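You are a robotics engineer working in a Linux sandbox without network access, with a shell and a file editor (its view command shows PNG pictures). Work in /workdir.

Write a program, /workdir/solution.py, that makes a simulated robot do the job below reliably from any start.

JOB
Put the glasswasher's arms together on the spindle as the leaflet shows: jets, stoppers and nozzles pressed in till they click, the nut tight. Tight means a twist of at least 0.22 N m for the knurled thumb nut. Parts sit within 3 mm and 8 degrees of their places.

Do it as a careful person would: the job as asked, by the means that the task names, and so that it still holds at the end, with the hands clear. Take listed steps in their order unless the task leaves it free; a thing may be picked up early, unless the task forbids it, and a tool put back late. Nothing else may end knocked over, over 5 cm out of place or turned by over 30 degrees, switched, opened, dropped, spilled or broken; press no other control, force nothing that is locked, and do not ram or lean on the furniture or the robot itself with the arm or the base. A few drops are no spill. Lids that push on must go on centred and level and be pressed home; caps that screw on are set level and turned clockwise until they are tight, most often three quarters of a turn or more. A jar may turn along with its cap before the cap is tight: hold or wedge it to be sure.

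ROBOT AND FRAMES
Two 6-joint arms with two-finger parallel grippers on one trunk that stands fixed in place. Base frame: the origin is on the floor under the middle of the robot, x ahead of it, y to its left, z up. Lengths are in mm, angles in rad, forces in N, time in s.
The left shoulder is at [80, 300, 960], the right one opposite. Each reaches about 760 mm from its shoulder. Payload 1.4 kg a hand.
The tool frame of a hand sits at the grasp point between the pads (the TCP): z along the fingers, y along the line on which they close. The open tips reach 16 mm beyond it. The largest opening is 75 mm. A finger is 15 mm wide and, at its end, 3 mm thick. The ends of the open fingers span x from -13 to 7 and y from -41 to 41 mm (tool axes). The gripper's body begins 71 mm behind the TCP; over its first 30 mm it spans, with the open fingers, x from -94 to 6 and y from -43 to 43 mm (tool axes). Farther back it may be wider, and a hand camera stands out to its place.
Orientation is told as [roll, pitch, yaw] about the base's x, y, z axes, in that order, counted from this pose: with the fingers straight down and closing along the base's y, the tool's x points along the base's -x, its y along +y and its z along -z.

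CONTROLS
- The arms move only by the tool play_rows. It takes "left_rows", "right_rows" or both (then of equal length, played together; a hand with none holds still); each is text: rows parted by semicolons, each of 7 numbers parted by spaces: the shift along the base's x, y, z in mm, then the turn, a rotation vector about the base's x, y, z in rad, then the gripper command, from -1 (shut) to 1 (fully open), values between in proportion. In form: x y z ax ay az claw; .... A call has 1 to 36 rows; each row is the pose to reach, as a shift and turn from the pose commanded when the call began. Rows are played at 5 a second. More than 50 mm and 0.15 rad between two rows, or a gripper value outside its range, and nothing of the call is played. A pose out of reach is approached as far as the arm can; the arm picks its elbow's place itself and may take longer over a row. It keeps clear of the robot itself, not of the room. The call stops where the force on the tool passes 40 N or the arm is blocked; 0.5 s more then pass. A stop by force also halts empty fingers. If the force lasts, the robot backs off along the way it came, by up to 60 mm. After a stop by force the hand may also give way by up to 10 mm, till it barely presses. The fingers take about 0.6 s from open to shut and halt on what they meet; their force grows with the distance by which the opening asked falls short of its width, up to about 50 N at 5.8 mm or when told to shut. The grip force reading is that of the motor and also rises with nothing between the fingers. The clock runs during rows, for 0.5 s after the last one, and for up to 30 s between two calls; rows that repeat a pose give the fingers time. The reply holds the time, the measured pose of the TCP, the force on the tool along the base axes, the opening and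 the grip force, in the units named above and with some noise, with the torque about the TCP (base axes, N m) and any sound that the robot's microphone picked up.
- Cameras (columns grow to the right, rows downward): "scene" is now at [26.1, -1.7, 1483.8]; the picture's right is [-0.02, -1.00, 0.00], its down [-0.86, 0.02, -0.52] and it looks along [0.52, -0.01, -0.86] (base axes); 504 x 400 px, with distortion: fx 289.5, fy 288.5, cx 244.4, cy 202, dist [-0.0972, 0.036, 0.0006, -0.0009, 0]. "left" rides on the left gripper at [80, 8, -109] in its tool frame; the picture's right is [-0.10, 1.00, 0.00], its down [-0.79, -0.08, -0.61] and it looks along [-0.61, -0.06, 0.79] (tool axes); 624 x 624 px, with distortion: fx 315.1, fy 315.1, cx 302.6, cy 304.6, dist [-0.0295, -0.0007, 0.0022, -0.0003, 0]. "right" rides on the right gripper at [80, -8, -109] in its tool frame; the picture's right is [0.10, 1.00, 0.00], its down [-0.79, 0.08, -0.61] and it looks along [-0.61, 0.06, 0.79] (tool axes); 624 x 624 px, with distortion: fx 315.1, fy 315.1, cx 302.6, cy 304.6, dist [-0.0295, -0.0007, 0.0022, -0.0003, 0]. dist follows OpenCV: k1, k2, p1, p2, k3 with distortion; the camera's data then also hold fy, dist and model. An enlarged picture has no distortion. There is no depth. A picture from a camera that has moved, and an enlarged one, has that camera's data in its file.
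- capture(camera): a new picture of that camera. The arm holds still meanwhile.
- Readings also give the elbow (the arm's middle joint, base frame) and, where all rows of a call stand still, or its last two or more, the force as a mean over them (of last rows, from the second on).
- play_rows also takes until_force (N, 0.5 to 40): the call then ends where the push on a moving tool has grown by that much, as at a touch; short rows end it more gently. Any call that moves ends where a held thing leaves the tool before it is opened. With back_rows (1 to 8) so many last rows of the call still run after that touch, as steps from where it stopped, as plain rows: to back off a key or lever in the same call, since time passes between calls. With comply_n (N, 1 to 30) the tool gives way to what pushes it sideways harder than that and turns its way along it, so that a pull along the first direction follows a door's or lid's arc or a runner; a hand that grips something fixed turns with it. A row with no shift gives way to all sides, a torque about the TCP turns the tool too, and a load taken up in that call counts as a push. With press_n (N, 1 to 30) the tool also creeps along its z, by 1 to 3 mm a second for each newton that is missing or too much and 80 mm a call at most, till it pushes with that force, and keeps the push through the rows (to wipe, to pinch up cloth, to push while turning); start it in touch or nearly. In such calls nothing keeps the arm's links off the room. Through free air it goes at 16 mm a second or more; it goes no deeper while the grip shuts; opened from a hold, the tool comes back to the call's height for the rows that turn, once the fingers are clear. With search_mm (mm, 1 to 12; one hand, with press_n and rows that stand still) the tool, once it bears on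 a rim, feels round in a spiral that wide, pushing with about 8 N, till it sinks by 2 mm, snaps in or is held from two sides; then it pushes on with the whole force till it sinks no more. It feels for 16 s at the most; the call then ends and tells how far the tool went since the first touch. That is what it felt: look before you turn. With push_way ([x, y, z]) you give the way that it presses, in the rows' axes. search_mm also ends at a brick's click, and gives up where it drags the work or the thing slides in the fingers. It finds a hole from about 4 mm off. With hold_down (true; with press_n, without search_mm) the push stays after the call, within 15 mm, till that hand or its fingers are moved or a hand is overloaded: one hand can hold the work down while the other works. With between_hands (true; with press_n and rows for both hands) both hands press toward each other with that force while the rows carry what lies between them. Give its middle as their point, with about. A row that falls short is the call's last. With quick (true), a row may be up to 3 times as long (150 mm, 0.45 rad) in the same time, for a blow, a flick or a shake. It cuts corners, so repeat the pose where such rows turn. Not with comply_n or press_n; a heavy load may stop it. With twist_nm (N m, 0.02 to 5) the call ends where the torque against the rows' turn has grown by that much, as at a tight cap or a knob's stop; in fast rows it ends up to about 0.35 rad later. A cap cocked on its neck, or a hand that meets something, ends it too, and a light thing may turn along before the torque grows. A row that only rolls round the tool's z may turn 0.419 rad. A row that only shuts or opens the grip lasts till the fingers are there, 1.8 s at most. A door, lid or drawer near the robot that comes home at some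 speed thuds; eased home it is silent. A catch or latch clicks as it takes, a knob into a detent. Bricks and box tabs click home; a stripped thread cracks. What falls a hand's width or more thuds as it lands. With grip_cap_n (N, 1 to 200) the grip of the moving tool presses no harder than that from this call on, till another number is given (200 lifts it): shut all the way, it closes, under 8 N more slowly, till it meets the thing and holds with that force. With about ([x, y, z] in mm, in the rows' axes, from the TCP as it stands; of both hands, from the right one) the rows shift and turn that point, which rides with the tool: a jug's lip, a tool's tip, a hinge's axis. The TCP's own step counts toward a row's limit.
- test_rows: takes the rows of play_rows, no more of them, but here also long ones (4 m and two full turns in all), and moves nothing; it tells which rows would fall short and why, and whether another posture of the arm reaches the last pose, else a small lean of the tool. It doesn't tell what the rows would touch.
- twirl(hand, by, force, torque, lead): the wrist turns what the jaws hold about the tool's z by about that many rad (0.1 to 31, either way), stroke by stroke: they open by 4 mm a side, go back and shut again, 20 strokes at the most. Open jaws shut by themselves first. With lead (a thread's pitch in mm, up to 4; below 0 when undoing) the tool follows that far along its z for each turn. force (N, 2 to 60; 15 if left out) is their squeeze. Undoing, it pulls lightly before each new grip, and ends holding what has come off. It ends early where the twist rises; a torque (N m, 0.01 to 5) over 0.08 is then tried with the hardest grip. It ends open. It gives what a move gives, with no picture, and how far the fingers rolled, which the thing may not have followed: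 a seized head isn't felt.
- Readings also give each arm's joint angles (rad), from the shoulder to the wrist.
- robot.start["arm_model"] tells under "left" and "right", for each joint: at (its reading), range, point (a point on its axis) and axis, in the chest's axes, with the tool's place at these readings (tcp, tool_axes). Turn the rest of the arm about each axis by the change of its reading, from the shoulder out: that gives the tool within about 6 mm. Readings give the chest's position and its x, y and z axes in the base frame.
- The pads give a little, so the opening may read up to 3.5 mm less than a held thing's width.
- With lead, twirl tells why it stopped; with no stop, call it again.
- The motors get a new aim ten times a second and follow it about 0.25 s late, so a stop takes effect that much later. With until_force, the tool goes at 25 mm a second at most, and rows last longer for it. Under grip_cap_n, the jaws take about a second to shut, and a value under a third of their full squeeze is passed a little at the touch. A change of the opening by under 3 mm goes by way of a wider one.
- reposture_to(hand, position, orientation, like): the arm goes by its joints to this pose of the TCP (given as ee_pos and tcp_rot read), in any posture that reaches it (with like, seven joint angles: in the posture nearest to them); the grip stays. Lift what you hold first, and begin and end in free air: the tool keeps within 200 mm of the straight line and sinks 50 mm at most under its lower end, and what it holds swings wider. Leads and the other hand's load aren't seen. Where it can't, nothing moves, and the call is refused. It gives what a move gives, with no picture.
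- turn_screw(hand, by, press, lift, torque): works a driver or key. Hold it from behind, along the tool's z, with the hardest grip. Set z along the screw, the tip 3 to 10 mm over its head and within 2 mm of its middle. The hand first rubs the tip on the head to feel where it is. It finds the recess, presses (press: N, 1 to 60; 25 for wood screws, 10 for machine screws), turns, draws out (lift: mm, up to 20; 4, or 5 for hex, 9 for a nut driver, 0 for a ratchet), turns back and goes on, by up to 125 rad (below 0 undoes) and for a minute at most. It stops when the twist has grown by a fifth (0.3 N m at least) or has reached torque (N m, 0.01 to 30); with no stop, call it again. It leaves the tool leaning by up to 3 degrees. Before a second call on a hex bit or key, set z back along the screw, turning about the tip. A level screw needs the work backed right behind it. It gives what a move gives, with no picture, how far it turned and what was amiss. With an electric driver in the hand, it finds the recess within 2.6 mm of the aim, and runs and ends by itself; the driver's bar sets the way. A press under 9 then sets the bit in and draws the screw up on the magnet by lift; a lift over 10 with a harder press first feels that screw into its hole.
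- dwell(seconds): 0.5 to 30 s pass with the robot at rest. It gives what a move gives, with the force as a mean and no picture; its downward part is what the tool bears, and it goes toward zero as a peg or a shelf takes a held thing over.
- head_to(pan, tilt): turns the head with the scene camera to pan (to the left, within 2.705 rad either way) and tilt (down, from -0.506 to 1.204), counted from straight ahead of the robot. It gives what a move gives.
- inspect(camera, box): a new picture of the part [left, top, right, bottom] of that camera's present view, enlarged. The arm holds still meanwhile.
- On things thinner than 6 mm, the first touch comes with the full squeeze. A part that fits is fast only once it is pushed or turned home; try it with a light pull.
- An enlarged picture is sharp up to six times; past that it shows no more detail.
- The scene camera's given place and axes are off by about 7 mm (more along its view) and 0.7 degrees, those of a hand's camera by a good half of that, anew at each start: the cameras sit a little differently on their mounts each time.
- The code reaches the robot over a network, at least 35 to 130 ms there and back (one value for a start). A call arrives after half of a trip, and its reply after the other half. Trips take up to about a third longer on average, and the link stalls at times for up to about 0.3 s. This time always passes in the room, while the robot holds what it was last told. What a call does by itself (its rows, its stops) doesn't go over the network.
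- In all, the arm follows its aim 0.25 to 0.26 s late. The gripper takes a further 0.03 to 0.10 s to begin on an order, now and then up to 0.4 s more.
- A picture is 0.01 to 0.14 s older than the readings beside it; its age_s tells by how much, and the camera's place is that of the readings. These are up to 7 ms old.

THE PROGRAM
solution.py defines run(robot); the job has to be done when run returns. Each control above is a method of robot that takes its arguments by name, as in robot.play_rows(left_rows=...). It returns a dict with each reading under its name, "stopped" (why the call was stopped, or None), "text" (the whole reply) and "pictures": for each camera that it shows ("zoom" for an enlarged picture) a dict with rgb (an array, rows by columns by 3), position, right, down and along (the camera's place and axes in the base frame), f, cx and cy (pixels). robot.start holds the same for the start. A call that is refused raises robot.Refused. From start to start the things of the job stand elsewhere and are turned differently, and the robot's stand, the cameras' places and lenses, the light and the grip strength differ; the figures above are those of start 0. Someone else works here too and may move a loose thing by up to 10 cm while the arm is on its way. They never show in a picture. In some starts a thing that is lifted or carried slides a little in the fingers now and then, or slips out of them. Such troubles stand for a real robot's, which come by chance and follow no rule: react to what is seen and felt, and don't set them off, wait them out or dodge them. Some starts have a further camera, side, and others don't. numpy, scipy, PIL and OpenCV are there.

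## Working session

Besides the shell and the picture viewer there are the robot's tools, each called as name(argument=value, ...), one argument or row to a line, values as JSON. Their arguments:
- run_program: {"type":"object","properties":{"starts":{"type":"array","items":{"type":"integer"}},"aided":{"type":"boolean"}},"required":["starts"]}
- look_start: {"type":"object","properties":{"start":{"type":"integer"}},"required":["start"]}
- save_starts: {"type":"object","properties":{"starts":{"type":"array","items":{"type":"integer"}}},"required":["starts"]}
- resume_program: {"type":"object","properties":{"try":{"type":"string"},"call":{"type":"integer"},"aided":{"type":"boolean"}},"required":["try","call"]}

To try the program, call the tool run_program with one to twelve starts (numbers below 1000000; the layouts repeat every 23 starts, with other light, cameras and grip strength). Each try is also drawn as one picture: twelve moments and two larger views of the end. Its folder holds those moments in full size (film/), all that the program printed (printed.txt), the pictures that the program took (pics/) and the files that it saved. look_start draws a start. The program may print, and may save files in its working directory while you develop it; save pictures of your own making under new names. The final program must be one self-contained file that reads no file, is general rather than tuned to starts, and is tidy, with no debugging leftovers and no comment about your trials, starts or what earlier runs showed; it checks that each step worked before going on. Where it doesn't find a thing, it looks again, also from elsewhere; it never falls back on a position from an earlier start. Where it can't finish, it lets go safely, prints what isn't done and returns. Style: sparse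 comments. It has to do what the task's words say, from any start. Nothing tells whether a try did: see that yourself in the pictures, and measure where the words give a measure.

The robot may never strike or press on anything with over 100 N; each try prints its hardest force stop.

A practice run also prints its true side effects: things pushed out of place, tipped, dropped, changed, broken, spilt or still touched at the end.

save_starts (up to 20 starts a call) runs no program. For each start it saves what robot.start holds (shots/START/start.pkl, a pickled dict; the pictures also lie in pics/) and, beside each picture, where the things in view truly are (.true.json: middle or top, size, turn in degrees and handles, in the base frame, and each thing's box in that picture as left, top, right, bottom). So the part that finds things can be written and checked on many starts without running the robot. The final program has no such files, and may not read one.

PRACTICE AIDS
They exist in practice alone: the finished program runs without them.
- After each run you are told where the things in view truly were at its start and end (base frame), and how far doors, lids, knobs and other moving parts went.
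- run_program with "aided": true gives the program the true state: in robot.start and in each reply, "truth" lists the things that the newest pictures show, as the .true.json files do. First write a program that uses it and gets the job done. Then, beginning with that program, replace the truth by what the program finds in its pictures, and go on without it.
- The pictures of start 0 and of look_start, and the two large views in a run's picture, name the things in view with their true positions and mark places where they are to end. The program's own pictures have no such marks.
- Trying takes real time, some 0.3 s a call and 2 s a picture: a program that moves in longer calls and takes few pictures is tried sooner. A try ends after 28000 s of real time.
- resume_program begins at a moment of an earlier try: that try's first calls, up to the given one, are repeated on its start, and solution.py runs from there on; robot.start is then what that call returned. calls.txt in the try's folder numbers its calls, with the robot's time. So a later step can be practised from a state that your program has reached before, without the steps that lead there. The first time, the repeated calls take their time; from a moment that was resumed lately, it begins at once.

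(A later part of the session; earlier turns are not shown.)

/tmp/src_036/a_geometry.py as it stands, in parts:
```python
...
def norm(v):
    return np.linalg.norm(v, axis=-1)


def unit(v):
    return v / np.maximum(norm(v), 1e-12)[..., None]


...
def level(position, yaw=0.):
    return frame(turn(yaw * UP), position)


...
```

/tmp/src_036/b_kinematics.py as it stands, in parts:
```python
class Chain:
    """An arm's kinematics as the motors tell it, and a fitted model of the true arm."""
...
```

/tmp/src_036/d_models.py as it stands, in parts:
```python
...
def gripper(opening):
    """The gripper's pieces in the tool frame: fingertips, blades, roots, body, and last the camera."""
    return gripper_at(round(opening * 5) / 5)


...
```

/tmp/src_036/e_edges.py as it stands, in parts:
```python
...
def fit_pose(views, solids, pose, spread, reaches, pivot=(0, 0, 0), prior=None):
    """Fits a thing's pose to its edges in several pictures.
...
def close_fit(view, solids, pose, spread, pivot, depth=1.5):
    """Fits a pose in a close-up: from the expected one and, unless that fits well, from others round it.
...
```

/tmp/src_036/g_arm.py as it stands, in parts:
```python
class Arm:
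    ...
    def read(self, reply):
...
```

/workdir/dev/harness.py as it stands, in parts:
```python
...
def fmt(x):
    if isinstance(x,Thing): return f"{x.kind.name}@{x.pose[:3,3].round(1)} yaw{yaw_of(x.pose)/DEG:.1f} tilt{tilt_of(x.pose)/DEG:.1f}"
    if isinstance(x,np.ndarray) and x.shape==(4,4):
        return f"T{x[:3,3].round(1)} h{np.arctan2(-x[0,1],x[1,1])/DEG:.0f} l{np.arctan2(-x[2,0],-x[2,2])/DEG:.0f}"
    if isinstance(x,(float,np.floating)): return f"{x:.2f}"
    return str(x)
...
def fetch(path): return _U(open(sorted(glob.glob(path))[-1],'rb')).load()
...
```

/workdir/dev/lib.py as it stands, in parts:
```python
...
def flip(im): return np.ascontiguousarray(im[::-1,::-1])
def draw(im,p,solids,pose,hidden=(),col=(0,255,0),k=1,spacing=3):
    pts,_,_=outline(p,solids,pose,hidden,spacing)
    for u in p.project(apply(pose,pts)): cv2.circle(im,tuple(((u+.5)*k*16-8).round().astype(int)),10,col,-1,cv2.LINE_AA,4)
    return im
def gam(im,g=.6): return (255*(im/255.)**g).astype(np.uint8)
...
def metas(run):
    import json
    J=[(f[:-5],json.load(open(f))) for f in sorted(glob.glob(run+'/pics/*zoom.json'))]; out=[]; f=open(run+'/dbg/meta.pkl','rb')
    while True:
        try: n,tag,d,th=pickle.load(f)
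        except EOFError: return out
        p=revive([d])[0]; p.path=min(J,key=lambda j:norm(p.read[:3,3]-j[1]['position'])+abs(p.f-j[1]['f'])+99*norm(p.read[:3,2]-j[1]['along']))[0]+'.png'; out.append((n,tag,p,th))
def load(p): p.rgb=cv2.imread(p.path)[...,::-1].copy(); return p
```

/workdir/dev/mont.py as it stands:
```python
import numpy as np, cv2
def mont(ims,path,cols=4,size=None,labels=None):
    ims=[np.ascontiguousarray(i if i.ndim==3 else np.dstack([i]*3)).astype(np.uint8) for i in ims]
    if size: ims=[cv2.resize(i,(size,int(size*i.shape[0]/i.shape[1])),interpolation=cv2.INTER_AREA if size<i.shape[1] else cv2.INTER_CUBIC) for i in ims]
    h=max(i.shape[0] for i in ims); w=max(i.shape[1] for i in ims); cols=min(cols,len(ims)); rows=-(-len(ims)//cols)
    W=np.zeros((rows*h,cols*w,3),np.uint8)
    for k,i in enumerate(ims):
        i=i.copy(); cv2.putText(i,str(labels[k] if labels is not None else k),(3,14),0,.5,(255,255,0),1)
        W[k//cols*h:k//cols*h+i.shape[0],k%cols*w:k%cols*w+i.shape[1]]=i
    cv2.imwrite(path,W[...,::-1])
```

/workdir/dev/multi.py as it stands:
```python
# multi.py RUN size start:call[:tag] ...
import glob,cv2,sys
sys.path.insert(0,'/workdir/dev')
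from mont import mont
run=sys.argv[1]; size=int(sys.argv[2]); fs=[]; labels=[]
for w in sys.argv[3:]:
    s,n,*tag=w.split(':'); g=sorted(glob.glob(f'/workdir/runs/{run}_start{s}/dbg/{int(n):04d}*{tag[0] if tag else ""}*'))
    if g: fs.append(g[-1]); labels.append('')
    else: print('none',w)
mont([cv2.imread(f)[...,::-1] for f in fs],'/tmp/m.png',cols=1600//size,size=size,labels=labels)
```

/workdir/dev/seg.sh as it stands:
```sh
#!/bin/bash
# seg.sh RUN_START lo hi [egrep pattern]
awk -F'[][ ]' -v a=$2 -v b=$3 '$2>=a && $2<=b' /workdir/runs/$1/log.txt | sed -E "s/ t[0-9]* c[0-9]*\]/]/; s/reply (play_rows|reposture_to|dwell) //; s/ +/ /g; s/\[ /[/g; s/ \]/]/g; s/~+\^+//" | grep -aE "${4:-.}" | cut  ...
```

View /tmp/m.png

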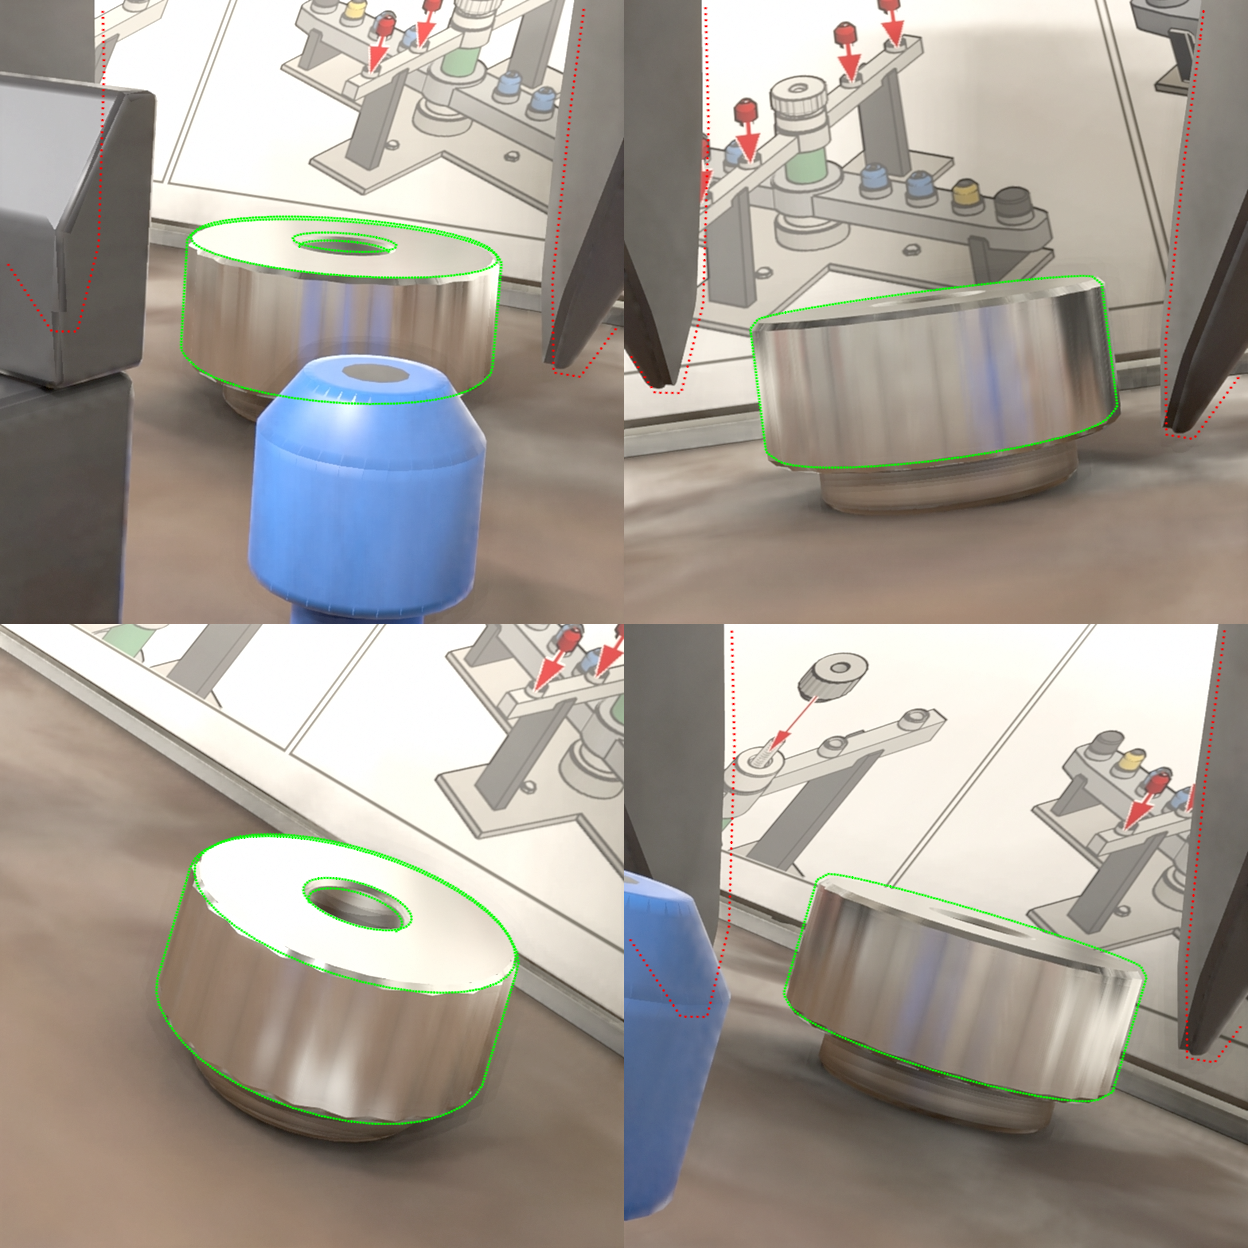

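```bash
cd /workdir && cat > /tmp/t3.py <<'E'
exec(open('/workdir/dev/lib.py').read())
M=metas('runs/036_start15'); ims=[]
for n,tag,p,th in M:
    if n in(127,136,170,175,201,328,333,360):
        p=load(p); p.blocked=None
        view=(p,[(gripper(p.opening)[:-2],p.tool)])
        cov=np.diag([15,15,15,.02,.02,.001])**2
        kind=NUT if n<300 else BLUE
        best,share,_=fit_pose([view],kind.solids,th[0][1],cov,(2,1.2,.8,.6),kind.centre)
        print(n,fmt(p.tool),'q',p.joints,'read-q',gap(p.read,p.pose)[:3],kind.name,'free fit',best[:3,3],round(share,2))
        if n in(127,136,170,201):
            jet=level((618.8,-72.2,740))
            best,share=close_fit(view,BLUE.solids,jet,vec(6,6,3,.01,.01,.001),BLUE.centre,20.)
            print('    jet',best[:3,3],share)
E
python3 /tmp/t3.py; ls runs/036_start15/film; W=150 dev/seg.sh 036_start15 0 800 "measure" | awk '{print}' | grep -a True | cut -c1-120 | head -50
```

```text
127 T[649.6 -45.4 800.4] h30 l45 q [ 0.38  1.23  0.76  0.47  1.45 -0.11] read-q [-8.48 -9.6  -1.07] nut free fit [672.68 -34.25 741.48] 0.87
    jet [621.6  -70.06 741.09] 0.9979442791414994
136 T[665.9 -37.9 765.8] h30 l45 q [ 0.38  1.46  0.44  0.55  1.45 -0.11] read-q [ -7.56 -11.69  -1.07] nut free fit [685.4  -28.65 741.39] 0.76
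    jet [628.33 -68.2  744.57] 0.9556268366501222
170 T[676.1 -32.7 811.7] h45 l52 q [ 0.33  1.38  0.49  0.5   1.21 -0.3 ] read-q [ -6.62 -12.62  -4.2 ] nut free fit [692.54 -22.93 742.  ] 0.86
    jet [618.8 -72.2 740. ] 0.0
175 T[681.7 -23.8 799.4] h-0 l51 q [0.44 1.38 0.56 0.41 1.78 0.42] read-q [-8.72 -8.05 -4.33] nut free fit [689.79 -21.74 741.72] 0.86
201 T[683.5 -28.9 804.8] h45 l52 q [ 0.38  1.34  0.62  0.37  1.37 -0.42] read-q [ -5.61 -13.18  -5.36] nut free fit [695.22 -22.06 741.75] 0.85
    jet [618.8 -72.2 740. ] 0.0
328 T[608.1 -77.8 809.3] h30 l31 q [ 0.36  1.21  0.67  0.83  1.48 -0.15] read-q [-8.26 -9.4   3.9 ] blue jet free fit [623.85 -68.96 741.44] 0.8
333 T[608.6 -76.9 799.8] h30 l36 q [ 0.36  1.09  0.98  0.54  1.47 -0.14] read-q [ -8.23 -11.9    2.02] blue jet free fit [620.71 -74.88 746.61] 0.13
360 T[608.6 -78.2 809.5] h30 l31 q [ 0.36  1.21  0.67  0.83  1.48 -0.15] read-q [-8.27 -9.36  3.92] blue jet free fit [624.45 -69.01 741.6 ] 0.81
00_0s.png
01_38s.png
02_88s.png
03_162s.png
04_268s.png
05_397s.png
06_628s.png
07_868s.png
08_1071s.png
09_1251s.png
10_1548s.png
11_1730s.png
[58] measure bush@[630.6 422. 740.] yaw-0.0 tilt0.1 0.81 [-0.72 0.62 -0.37] [0.03 0.17 -0.] True
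[62] measure bush@[629.9 422.6 739.6] yaw0.0 tilt0.2 0.78 [0.19 -0.56 -0.15] [-0.04 0.04 0.] True
[76] measure bush@[557.4 53.9 759.5] yaw0.2 tilt0.0 0.71 [1.68 1.07 0.66] [-2.21 -2.45 0.] True
[79] measure blue jet@[527.6 134.5 752.6] yaw108.0 tilt90.5 0.94 [0.52 0.14 -0.03] [-0.59 -0.13 1.11] True
[84] measure blue jet@[528.1 134.6 752.6] yaw-107.2 tilt89.9 0.74 [-0.26 0.08 0.15] [0.7 0.13 0.36] True
[94] measure blue jet@[366.9 -23.2 748.] yaw-40.0 tilt90.0 0.99 [-0.61 0.89 -0.27] [-0.39 -0.41 -0.31] True
[127] measure nut@[669.9 -36.1 740.6] yaw0.0 tilt0.0 0.85 [1.7 1.19 1.41] [0.27 -0.31 -0.] True
[136] measure nut@[671.6 -34.9 742.] yaw-0.0 tilt0.4 0.75 [12.52 5.44 -0.17] [-0.3 0.55 -0.] True
[170] measure nut@[680.4 -27.9 740.7] yaw-0.0 tilt0.0 0.84 [12.28 5.12 1.11] [0.48 -0.37 -0.] True
[175] measure nut@[692.7 -22.7 741.8] yaw-0.0 tilt0.6 0.86 [-1.52 1.12 -0.6] [-0.12 -0.52 -0.] True
[185] measure nut@[691.1 -21.6 741.2] yaw-0.0 tilt1.0 0.85 [0.15 -0.18 -1.23] [-0.18 0.85 0.] True
[198] measure nut@[691.3 -21.8 740.] yaw0.0 tilt0.2 0.81 [0.72 0.01 1.34] [0.05 0.47 -0.] True
[201] measure nut@[692. -21.8 741.3] yaw0.0 tilt0.5 0.82 [2.54 -0.87 0.76] [0.29 -0.47 -0.] True
[212] measure nut@[694.6 -22.7 742.] yaw0.0 tilt0.6 0.86 [1.6 0.05 -1.64] [-0.75 0.54 0.] True
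[237] measure wash arm@[538.7 258.9 740.1] yaw-5.7 tilt0.0 0.64 [-0.28 0.65 -0.19] [0.02 0.06 0.01] True
[241] measure wash arm@[538.4 259.5 739.9] yaw-5.6 tilt0.1 0.64 [-0.11 -0.04 -0.39] [0. -0. -0.01] True
[258] measure wash arm@[557.4 53.9 771.5] yaw90.2 tilt0.0 0.48 [0.28 -0.4 0.27] [0.02 -0. 0.07] True
[264] measure blue jet@[635.2 -337.5 740.1] yaw0.0 tilt0.0 0.87 [2.26 -0.19 0.82] [0.03 0. 0.] True
[268] measure blue jet@[637.5 -337.7 740.9] yaw0.0 tilt0.0 0.96 [-0.79 0.72 -1.07] [0.03 0.01 0.] True
[289] measure blue jet@[459.7 -120.6 740.3] yaw0.0 tilt0.0 0.97 [0.95 2.06 -0.27] [0.11 -0.04 -0.] True
[295] measure blue jet@[460.7 -118.6 740.] yaw-0.0 tilt0.1 0.93 [-0.57 -1.17 0.32] [0.09 0.02 0.] True
[315] measure blue jet@[556.5 104.1 790.9] yaw0.0 tilt0.0 0.98 [0.09 -0.09 1.37] [0.08 -0.76 0.] True
[328] measure blue jet@[618.8 -72.2 740.1] yaw-0.0 tilt0.1 0.77 [4.05 2.6 2.2] [0.07 0.04 -0.] True
[360] measure blue jet@[618.9 -72.3 740.3] yaw-0.0 tilt0.0 0.80 [4.4 2.58 2.26] [0.11 0.03 -0.] True
[365] measure blue jet@[623.3 -69.7 742.6] yaw-0.0 tilt0.1 0.69 [0.98 0.93 1.32] [-0.02 -0.01 -0.] True
[393] measure yellow jet@[395.9 -194. 740.1] yaw-0.0 tilt0.0 0.96 [0.13 0.96 0.11] [0. -0. 0.] True
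[397] measure yellow jet@[396. -193.1 740.2] yaw0.0 tilt0.0 0.84 [-0.07 -0.02 -0.22] [0.03 0.05 0.] True
[418] measure blue jet@[366.3 -22.3 747.7] yaw-43.7 tilt89.4 0.86 [0.11 0.02 0.09] [0.24 0.11 -0.17] True
[425] measure blue jet@[366.4 -22.3 747.8] yaw-26.6 tilt89.7 0.86 [0.71 0.53 -0.12] [0.23 -0.18 0.04] True
[435] measure blue jet@[375. 225. 740.] yaw0.0 tilt0.0 0.92 [0.03 0.86 1.29] [0.05 0.02 -0.] True
[442] measure blue jet@[375. 225.9 741.3] yaw-0.0 tilt0.1 1.00 [0.71 -0.79 0.18] [0.03 -0.07 0.] True
[446] measure blue jet@[375.7 225.1 741.5] yaw-0.0 tilt0.1 0.98 [-0.17 -0.08 -0.21] [0.03 -0.03 -0.] True
[466] measure yellow jet@[619. -139.4 748.1] yaw5.3 tilt90.1 0.88 [3.09 0.74 0.97] [0.71 -0.13 0.6] True
[472] measure yellow jet@[622.1 -138.7 749.1] yaw69.8 tilt89.6 0.78 [-1.04 -0.13 -0.63] [0.62 -0.27 0.53] True
[482] measure yellow jet@[383.1 -36.8 748.] yaw140.0 tilt90.0 0.85 [0.32 0.87 0.11] [0.31 0.14 -0.14] True
[488] measure yellow jet@[383.4 -35.9 748.1] yaw114.1 tilt89.7 0.96 [0.08 0.59 -0.76] [-0.12 0.08 0.17] True
[494] measure yellow jet@[383.5 -35.3 747.3] yaw139.3 tilt89.7 0.75 [-0.62 -1.26 -0.6] [0.29 0.29 -0.4] True
[504] measure yellow jet@[375. 225. 740.] yaw0.0 tilt0.0 1.00 [0.84 0.68 0.17] [-0. 0.02 -0.] True
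[507] measure yellow jet@[375.8 225.7 740.2] yaw-0.0 tilt0.0 1.00 [1.02 0.23 0.49] [0.03 -0.05 0.] True
[511] measure yellow jet@[376.9 225.9 740.7] yaw-0.0 tilt0.0 0.96 [-0.22 -0.05 0.01] [0.06 -0.01 -0.] True
[533] measure stopper@[383.8 -305. 739.7] yaw-0.0 tilt0.0 0.85 [0.7 0.17 -0.01] [0.01 0.08 0.] True
[539] measure stopper@[384.5 -304.8 739.7] yaw0.0 tilt0.1 0.83 [-0.03 0.14 -0.5] [0. 0.02 0.] True
[559] measure stopper@[589.5 -399.6 739.5] yaw0.0 tilt0.0 0.76 [2.01 2.55 0.41] [0. 0.03 0.] True
[563] measure stopper@[591.5 -397.1 739.9] yaw0.0 tilt0.0 0.76 [-0.37 -2.61 -0.07] [0.09 0.01 -0.] True
[573] measure stopper@[375. 30. 740.] yaw0.0 tilt0.0 0.80 [-0.79 0.76 0.06] [-0.01 -0.01 -0.] True
[579] measure stopper@[374.2 30.8 740.1] yaw0.0 tilt0.0 0.88 [-0.24 -2.17 0.31] [-0.04 0. -0.] True
[583] measure stopper@[374. 28.6 740.4] yaw-0.0 tilt0.1 0.80 [0.15 0.08 -0.28] [0.02 0.02 -0.] True
[600] measure sleeve@[481.7 496.6 740.1] yaw0.0 tilt0.2 0.85 [-0.09 0.26 0.04] [0.03 0.27 -0.] True
[604] measure sleeve@[481.6 496.8 740.1] yaw0.0 tilt0.1 0.81 [-0.23 -0.03 -0.28] [0.13 0.07 -0.] True
[620] measure sleeve@[557.4 53.9 793.5] yaw0.2 tilt0.0 0.82 [0.77 1.17 0.56] [1.18 1.39 0.] True
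```

```bash
cd /workdir && cat > /tmp/t4.py <<'E'
exec(open('/workdir/dev/lib.py').read())
for st in (0,1,2,4,5,7,9,11,15,17):
    run=f'runs/036_start{st}'; f=open(run+'/dbg/meta.pkl','rb'); M={}
    while True:
        try: n,tag,d,th=pickle.load(f)
        except EOFError: break
        if tag=='measure': M[n]=d
    prev=None; out=[]
    for l in open(run+'/log.txt',errors='replace'):
        m=re.match(r'\[(\d+) [^\]]*\] (.*)',l)
        if not m: continue
        n,s=int(m[1]),m[2].strip()
        if s.startswith('grip'): side=s.split()[1]; k=0
        if s.startswith('measure') and s.endswith('True') and n in M and M[n]['joints'][2]<.85:
            v=[np.array(v.split(),float) for v in re.findall(r'\[([-\d\s.,e]+)\]',s)]
            r=unit((v[0]-[60,SIDES[M[n]['side']]*300,0])*[1,1,0])
            out.append(f"{n}{M[n]['side'][0]} q{M[n]['joints'][2]:.2f} {v[1]@r:.1f}/{v[1][2]:.1f}")
    print(st,' | '.join(out[:16]))
job=fetch('runs/036_start15/keep/0121_step.pkl')
for h in job.hands: print(h.side,((h.chain.errors-Chain.MEAN)/Chain.SPREAD).round(1))
E
python3 /tmp/t4.py; cat runs/036_start15/pics/*.json | head -0; python3 - <<'E'
import pickle,numpy as np
np.set_printoptions(precision=1,suppress=True)
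for s in (15,7,0):
    d=pickle.load(open(f'/workdir/shots/{s}/start.pkl','rb')); m=d['arm_model']['right']
    print(s,np.array(m['point']).round(1).tolist(),m['tcp'],m['at'],d['chest position'])
E
```

```text
0 133l q0.65 1.3/0.2 | 236r q0.75 -0.4/0.1 | 242r q0.83 0.0/-0.4 | 414r q0.82 -0.3/0.3
1 123l q0.79 0.8/-0.0 | 190r q0.78 -0.1/-0.1 | 241r q0.85 -0.4/1.7 | 304l q0.84 1.0/1.7 | 406l q0.75 0.3/-0.1 | 430l q0.63 -0.1/0.2 | 450l q0.82 0.1/0.2 | 475l q0.65 -0.4/1.4 | 481l q0.66 0.0/0.4 | 487l q0.69 0.5/0.5 | 493l q0.68 0.0/0.1 | 499l q0.68 0.1/0.0 | 505l q0.70 -0.1/0.1 | 511l q0.68 -0.0/0.2 | 517l q0.71 -0.1/-0.3 | 524l q0.71 -0.2/0.4
2 115l q0.75 0.2/0.1 | 119l q0.83 0.2/-0.3 | 135r q0.71 2.1/-0.3 | 143r q0.76 0.3/0.0 | 181l q0.78 0.2/0.5 | 396r q0.64 -0.2/-1.1 | 403r q0.78 0.4/0.1 | 442r q0.72 0.5/1.1 | 449r q0.73 -1.2/0.2 | 513r q0.64 -1.0/-0.8 | 553l q0.80 -0.1/-0.3 | 559l q0.83 1.1/0.6 | 678r q0.69 0.3/0.7 | 684r q0.70 0.6/0.1 | 690r q0.72 0.5/0.1 | 696r q0.70 0.8/-0.0
4 139l q0.68 -0.8/-0.4 | 144l q0.66 -0.4/-0.1 | 182l q0.58 0.8/-0.2 | 325r q0.66 2.0/-0.7 | 333r q0.64 2.0/-1.1 | 343r q0.83 1.6/-0.0 | 469l q0.48 -0.2/-0.7 | 474l q0.53 1.1/-0.1
5 176r q0.73 -0.2/-0.1 | 183r q0.80 -0.2/-0.1 | 210r q0.73 -0.4/-0.1 | 218r q0.80 0.8/0.8 | 355l q0.66 -0.6/-0.1 | 361r q0.84 0.8/0.7 | 410l q0.53 -0.6/0.2 | 558r q0.85 -0.4/0.1
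7 89r q0.61 0.0/0.0 | 95r q0.71 0.3/-0.2 | 133l q0.62 1.4/0.4 | 208r q0.69 0.8/2.5 | 420l q0.82 -0.5/-1.0 | 446l q0.55 0.9/0.1 | 449l q0.64 -0.9/-1.0 | 480l q0.66 -0.8/-1.0 | 512l q0.63 -0.8/-1.4 | 544l q0.62 -0.6/-1.2 | 576l q0.62 -0.6/-1.1 | 608l q0.66 -0.3/-1.0 | 638l q0.63 -0.5/-1.2 | 668l q0.65 -0.6/-1.1 | 699l q0.68 -0.5/-0.9 | 733l q0.63 -0.4/-1.2
9 124r q0.55 -0.4/0.0 | 128r q0.64 0.6/-0.6 | 145r q0.66 -0.2/0.3 | 207r q0.84 -0.6/-0.2
11 80r q0.81 0.7/0.4 | 83r q0.77 1.3/0.6 | 87r q0.80 -0.1/-0.3 | 141l q0.67 1.5/0.5 | 195r q0.62 2.4/0.8 | 200r q0.68 -1.2/-1.0 | 352l q0.80 0.2/0.5 | 376l q0.54 0.3/0.0 | 436l q0.83 0.0/0.7
15 127r q0.76 2.0/1.4 | 136r q0.44 13.7/-0.2 | 170r q0.49 13.3/1.1 | 175r q0.56 -0.9/-0.6 | 185r q0.54 0.1/-1.2 | 198r q0.76 0.7/1.3 | 201r q0.62 2.0/0.8 | 212r q0.60 1.5/-1.6 | 258l q0.73 0.4/0.3 | 328r q0.67 4.7/2.2 | 360r q0.67 5.0/2.3 | 643l q0.60 -0.9/-0.4
17 124r q0.65 -1.4/-0.8 | 425l q0.75 -1.4/-1.4 | 436l q0.62 0.5/0.2 | 441l q0.59 0.3/-0.5 | 446l q0.61 0.2/0.2 | 507l q0.73 -0.3/-0.5 | 563r q0.71 0.1/0.3 | 569r q0.73 -0.0/-0.4 | 575r q0.71 0.1/-0.2 | 582r q0.68 0.7/1.9 | 592r q0.72 0.1/-0.3 | 600r q0.71 0.0/-0.6 | 609r q0.72 0.1/-0.2 | 615r q0.75 0.2/-0.5 | 622r q0.71 0.3/0.6 | 628r q0.72 0.1/-0.3
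right [-1.   0.2 -0.1 -0.3  1.3  0.5 -0.1  0.  -0.   0.4 -0.4  0.1  0.2  0.  -0.3 -0.  -1.3 -0.1 -0.5  0.   0.2  0.4 -2.  -0.3 -0.2  0.  -0.2 -0.1 -0.2 -0.3 -0.2  0.3 -0.2 -0.3 -0.3 -0.2 -1.5 -0.2  0.9
  0.9 -0.7  0.1 -0.4 -0.4 -0.7  0.1  0.4  0.5 -0.9  0.2 -0.6  0.4]
left [ 1.1 -0.1  0.1 -0.6 -0.7 -0.1  0.3 -0.2  0.   0.1  0.9  0.   0.2 -0.2  0.2 -0.2 -0.1 -0.   0.4 -0.2  0.1  0.  -0.1  0.4  0.2 -0.2 -0.1  0.9  0.1  0.4  0.2 -0.2  0.1  0.5  0.3 -0.9  1.  -0.8 -0.8
  1.2 -0.7  0.3  0.3 -0.1 -0.  -0.2 -0.  -0.2 -0.5  0.   0.6  0.4]
15 [[60.0, -300.0, -40.9], [77.6, -290.6, 0.0], [77.6, -290.6, 0.0], [122.5, -266.6, 259.1], [340.7, -150.1, 308.2], [374.6, -132.0, 233.7], [339.5, -151.0, 199.0]] [294.3, -153.2, 68.4] [0.49044, 0.19373, 0.0, 1.42105, 1.54078, 1.57743, 0.47822] [0.0, -0.2, 960.1]
7 [[60.0, -300.0, -40.9], [77.8, -290.9, 0.0], [77.8, -290.9, 0.0], [116.3, -271.4, 260.5], [336.4, -159.7, 312.3], [372.7, -141.3, 239.0], [338.2, -159.2, 203.0]] [296.7, -159.5, 71.2] [0.46949, 0.16406, 0.0, 1.43972, 1.52105, 1.58005, 0.466] [-0.1, 0.1, 960.1]
0 [[60.0, -300.0, -40.9], [78.3, -292.0, 0.0], [78.3, -292.0, 0.0], [92.1, -286.1, 263.6], [319.7, -187.4, 309.5], [356.1, -171.6, 235.6], [320.0, -187.5, 200.2]] [276.6, -188.5, 69.0] [0.40911, 0.0569, 0.0, 1.57097, 1.51111, 1.5769, 0.39898] [0.1, 0.2, 960.0]
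```

```bash
cd /workdir && W=150 dev/seg.sh 036_start15 354 372 ; python3 dev/multi.py 036 420 15:328 15:333 15:360 15:365 2>&1 | tail -3; python3 - <<'E'
import cv2,numpy as np
a=cv2.imread('/tmp/m.png'); b=cv2.imread('/workdir/runs/036_start15/film/05_397s.png'); print(a.shape,b.shape)
b=cv2.resize(b,(840,int(b.shape[0]*840/b.shape[1])))
h=min(420,b.shape[0]); a[420:420+h,420:1260]=cv2.resize(b,(840,420))[:h]
cv2.imwrite('/tmp/m.png',a)
E
```

```text
[354] review blue jet@[618.9 -72.3 740.3] yaw-0.0 tilt0.0 0.72 lacking []
[354] == fit blue jet [557.72 -29.13 790.9] 1.07
[354] grip right blue jet@[618.9 -72.3 740.3] yaw-0.0 tilt0.0 T[614.1 -75.1 766.1] h30 l30 open 30.00 lift [-8.07 -4.66 38.77]
[360] measure blue jet@[618.9 -72.3 740.3] yaw-0.0 tilt0.0 0.80 [4.4 2.58 2.26] [0.11 0.03 -0.] True
[360] !! trouble Trouble('it lies otherwise') 
[360] !! recover Trouble it lies otherwise
[362] == fit blue jet [557.72 -29.13 790.9] 1.23
[362] grip right blue jet@[623.3 -69.7 742.6] yaw-0.0 tilt0.1 T[617.8 -72.9 767.8] h30 l38 open 30.00 lift [0. 0. 40.]
[365] other 0.69 0.38
[365] other 0.69 0.69
[365] measure blue jet@[623.3 -69.7 742.6] yaw-0.0 tilt0.1 0.69 [0.98 0.93 1.32] [-0.02 -0.01 -0.] True
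[366] stage 0.55 [0.25 -0.77 1.05]
[367] stage 0.20 [1.4 -0.15 2.73]
[368] stage 0 [1.23 -0.17 1.71]
[371] at grasp [0.04 0.02 0.74] [-0.19 -0.08 -0.02]
[372] measure blue jet@[624.3 -68.8 743.9] yaw-0.0 tilt0.1 hidden
(840, 1260, 3) (400, 640, 3)
```

View /tmp/m.png

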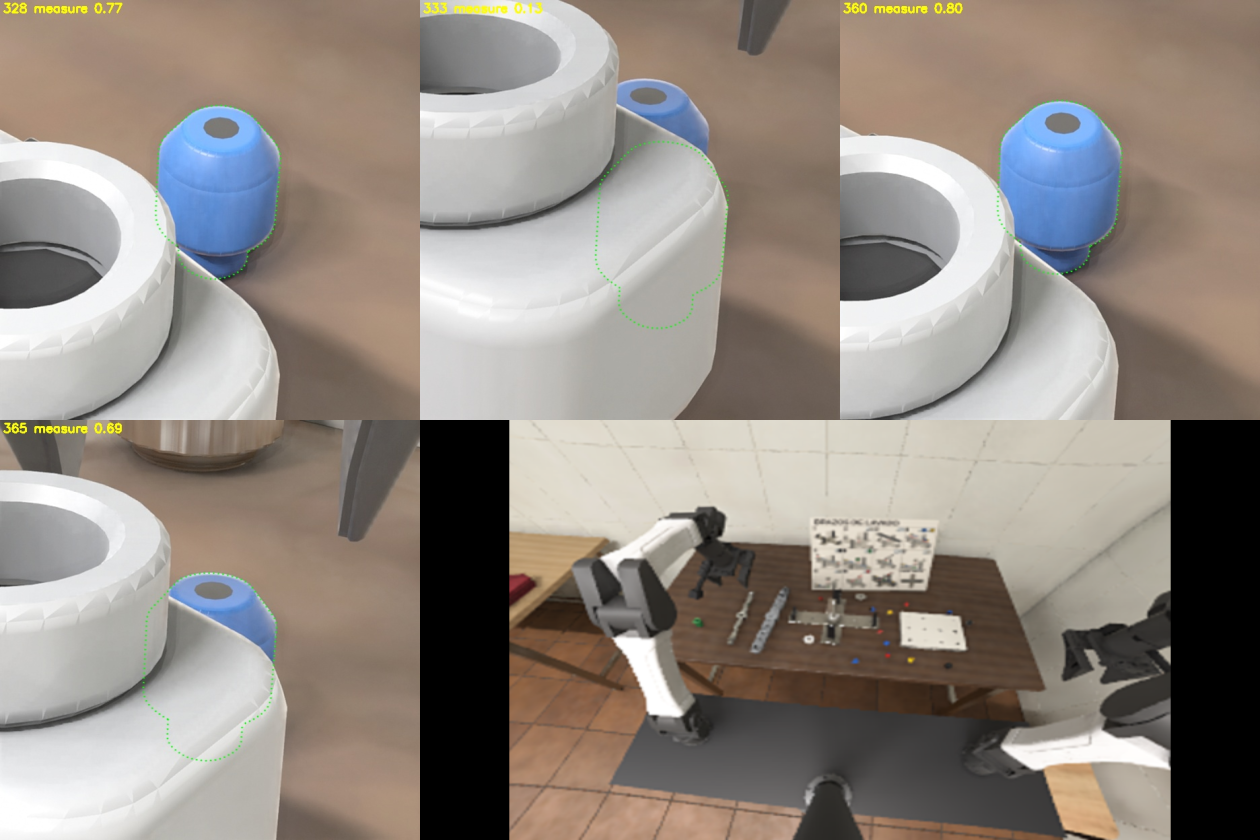

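```bash
cd /workdir && cat > /tmp/t3.py <<'E'
exec(open('/workdir/dev/lib.py').read())
M=metas('runs/036_start15'); ims=[]
for n,tag,p,th in M:
    if n in(127,136,170,328,365,185):
        job=fetch('runs/036_start15/keep/0121_step.pkl' if n<300 else 'runs/036_start15/keep/0322_step.pkl')
        p=load(p); p.blocked=None; im=gam(p.rgb,.7).copy()
        for t in job.scene.things[1:]:
            if norm(t.middle-p.eye)<450: draw(im,p,t.kind.solids,t.pose,spacing=5)
        draw(im,p,gripper(p.opening)[:4],p.tool,col=(255,0,0),spacing=6)
        print(n,p.path,p.f,p.eye)
        ims.append(cv2.resize(flip(im),(500,500)))
cv2.imwrite('/tmp/m.png',np.vstack([np.hstack(ims[:3]),np.hstack(ims[3:])])[...,::-1])
E
python3 /tmp/t3.py
```

```text
127 runs/036_start15/pics/156_zoom.png 1525.6 [ 542.88 -117.    821.87]
136 runs/036_start15/pics/166_zoom.png 1328.4 [ 558.66 -109.41  786.27]
170 runs/036_start15/pics/204_zoom.png 1298.5 [ 590.02 -129.98  815.9 ]
185 runs/036_start15/pics/220_zoom.png 1358.1 [554.1  -32.17 763.79]
328 runs/036_start15/pics/373_zoom.png 1861.6 [ 508.76 -144.3   860.8 ]
365 runs/036_start15/pics/411_zoom.png 1874.4 [ 506.46 -145.37  834.55]
```

View /tmp/m.png

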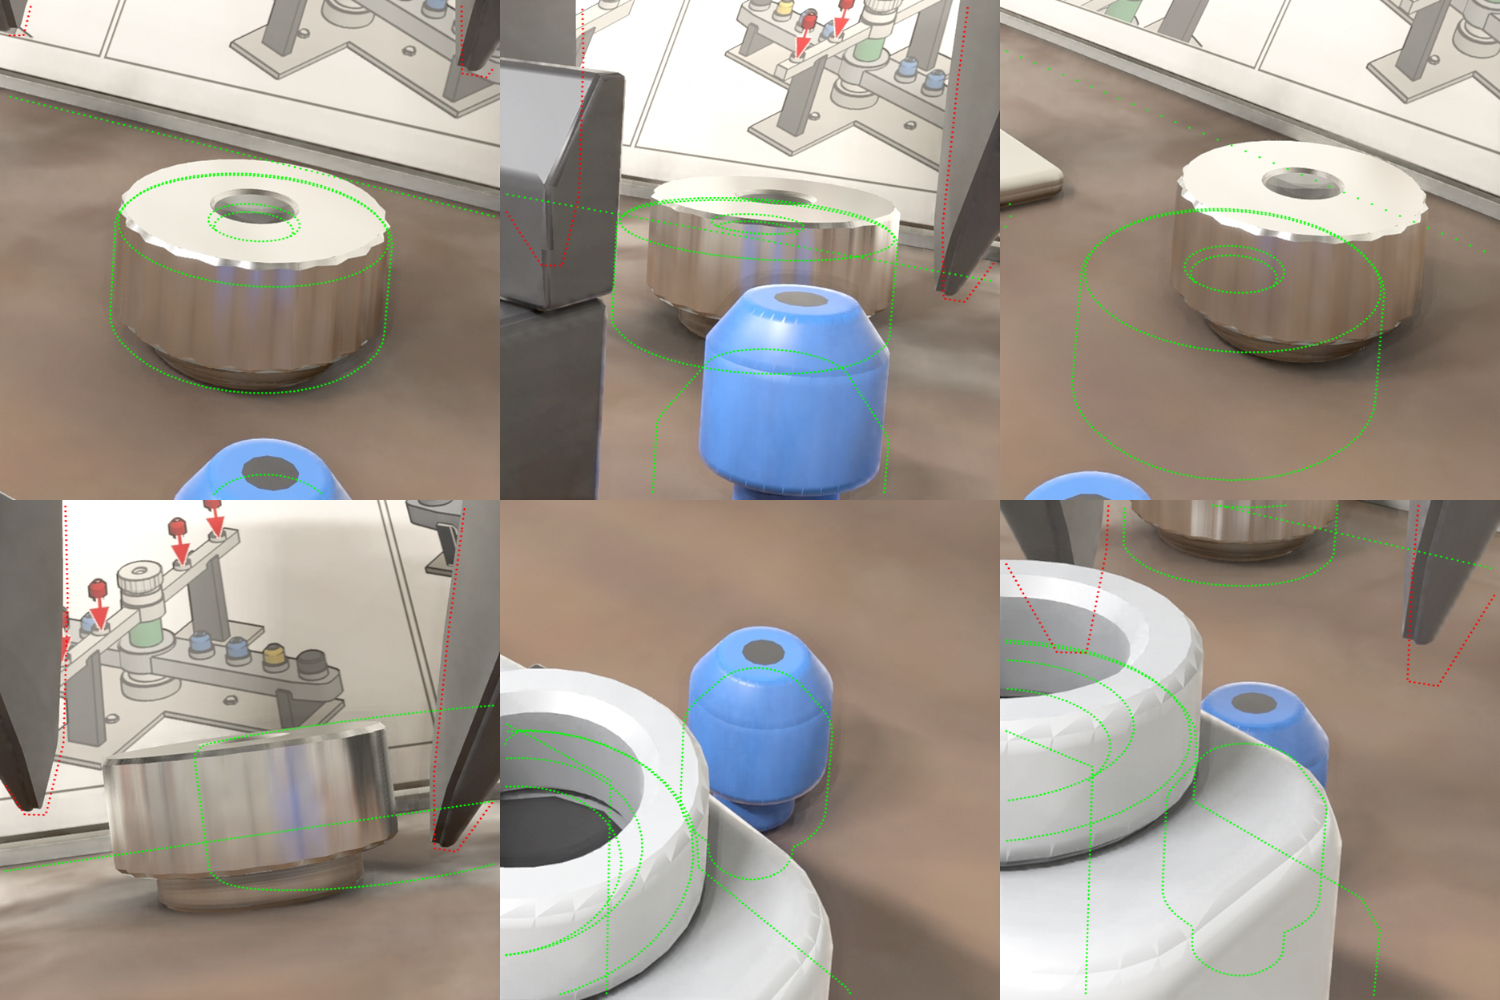

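```bash
cd /workdir; ls; wc -l src/*
```

```text
build.sh
dev
pics
runs
shots
solution.py
src
start0
   181 src/a_geometry.py
   136 src/b_kinematics.py
    76 src/c_shapes.py
   108 src/d_models.py
   211 src/e_edges.py
   170 src/f_calibration.py
   209 src/g_arm.py
    84 src/h_scene.py
   200 src/i_finding.py
   158 src/j_hand.py
   405 src/k_plans.py
   133 src/l_watch.py
   241 src/m_handling.py
   464 src/n_job.py
  2776 total
```

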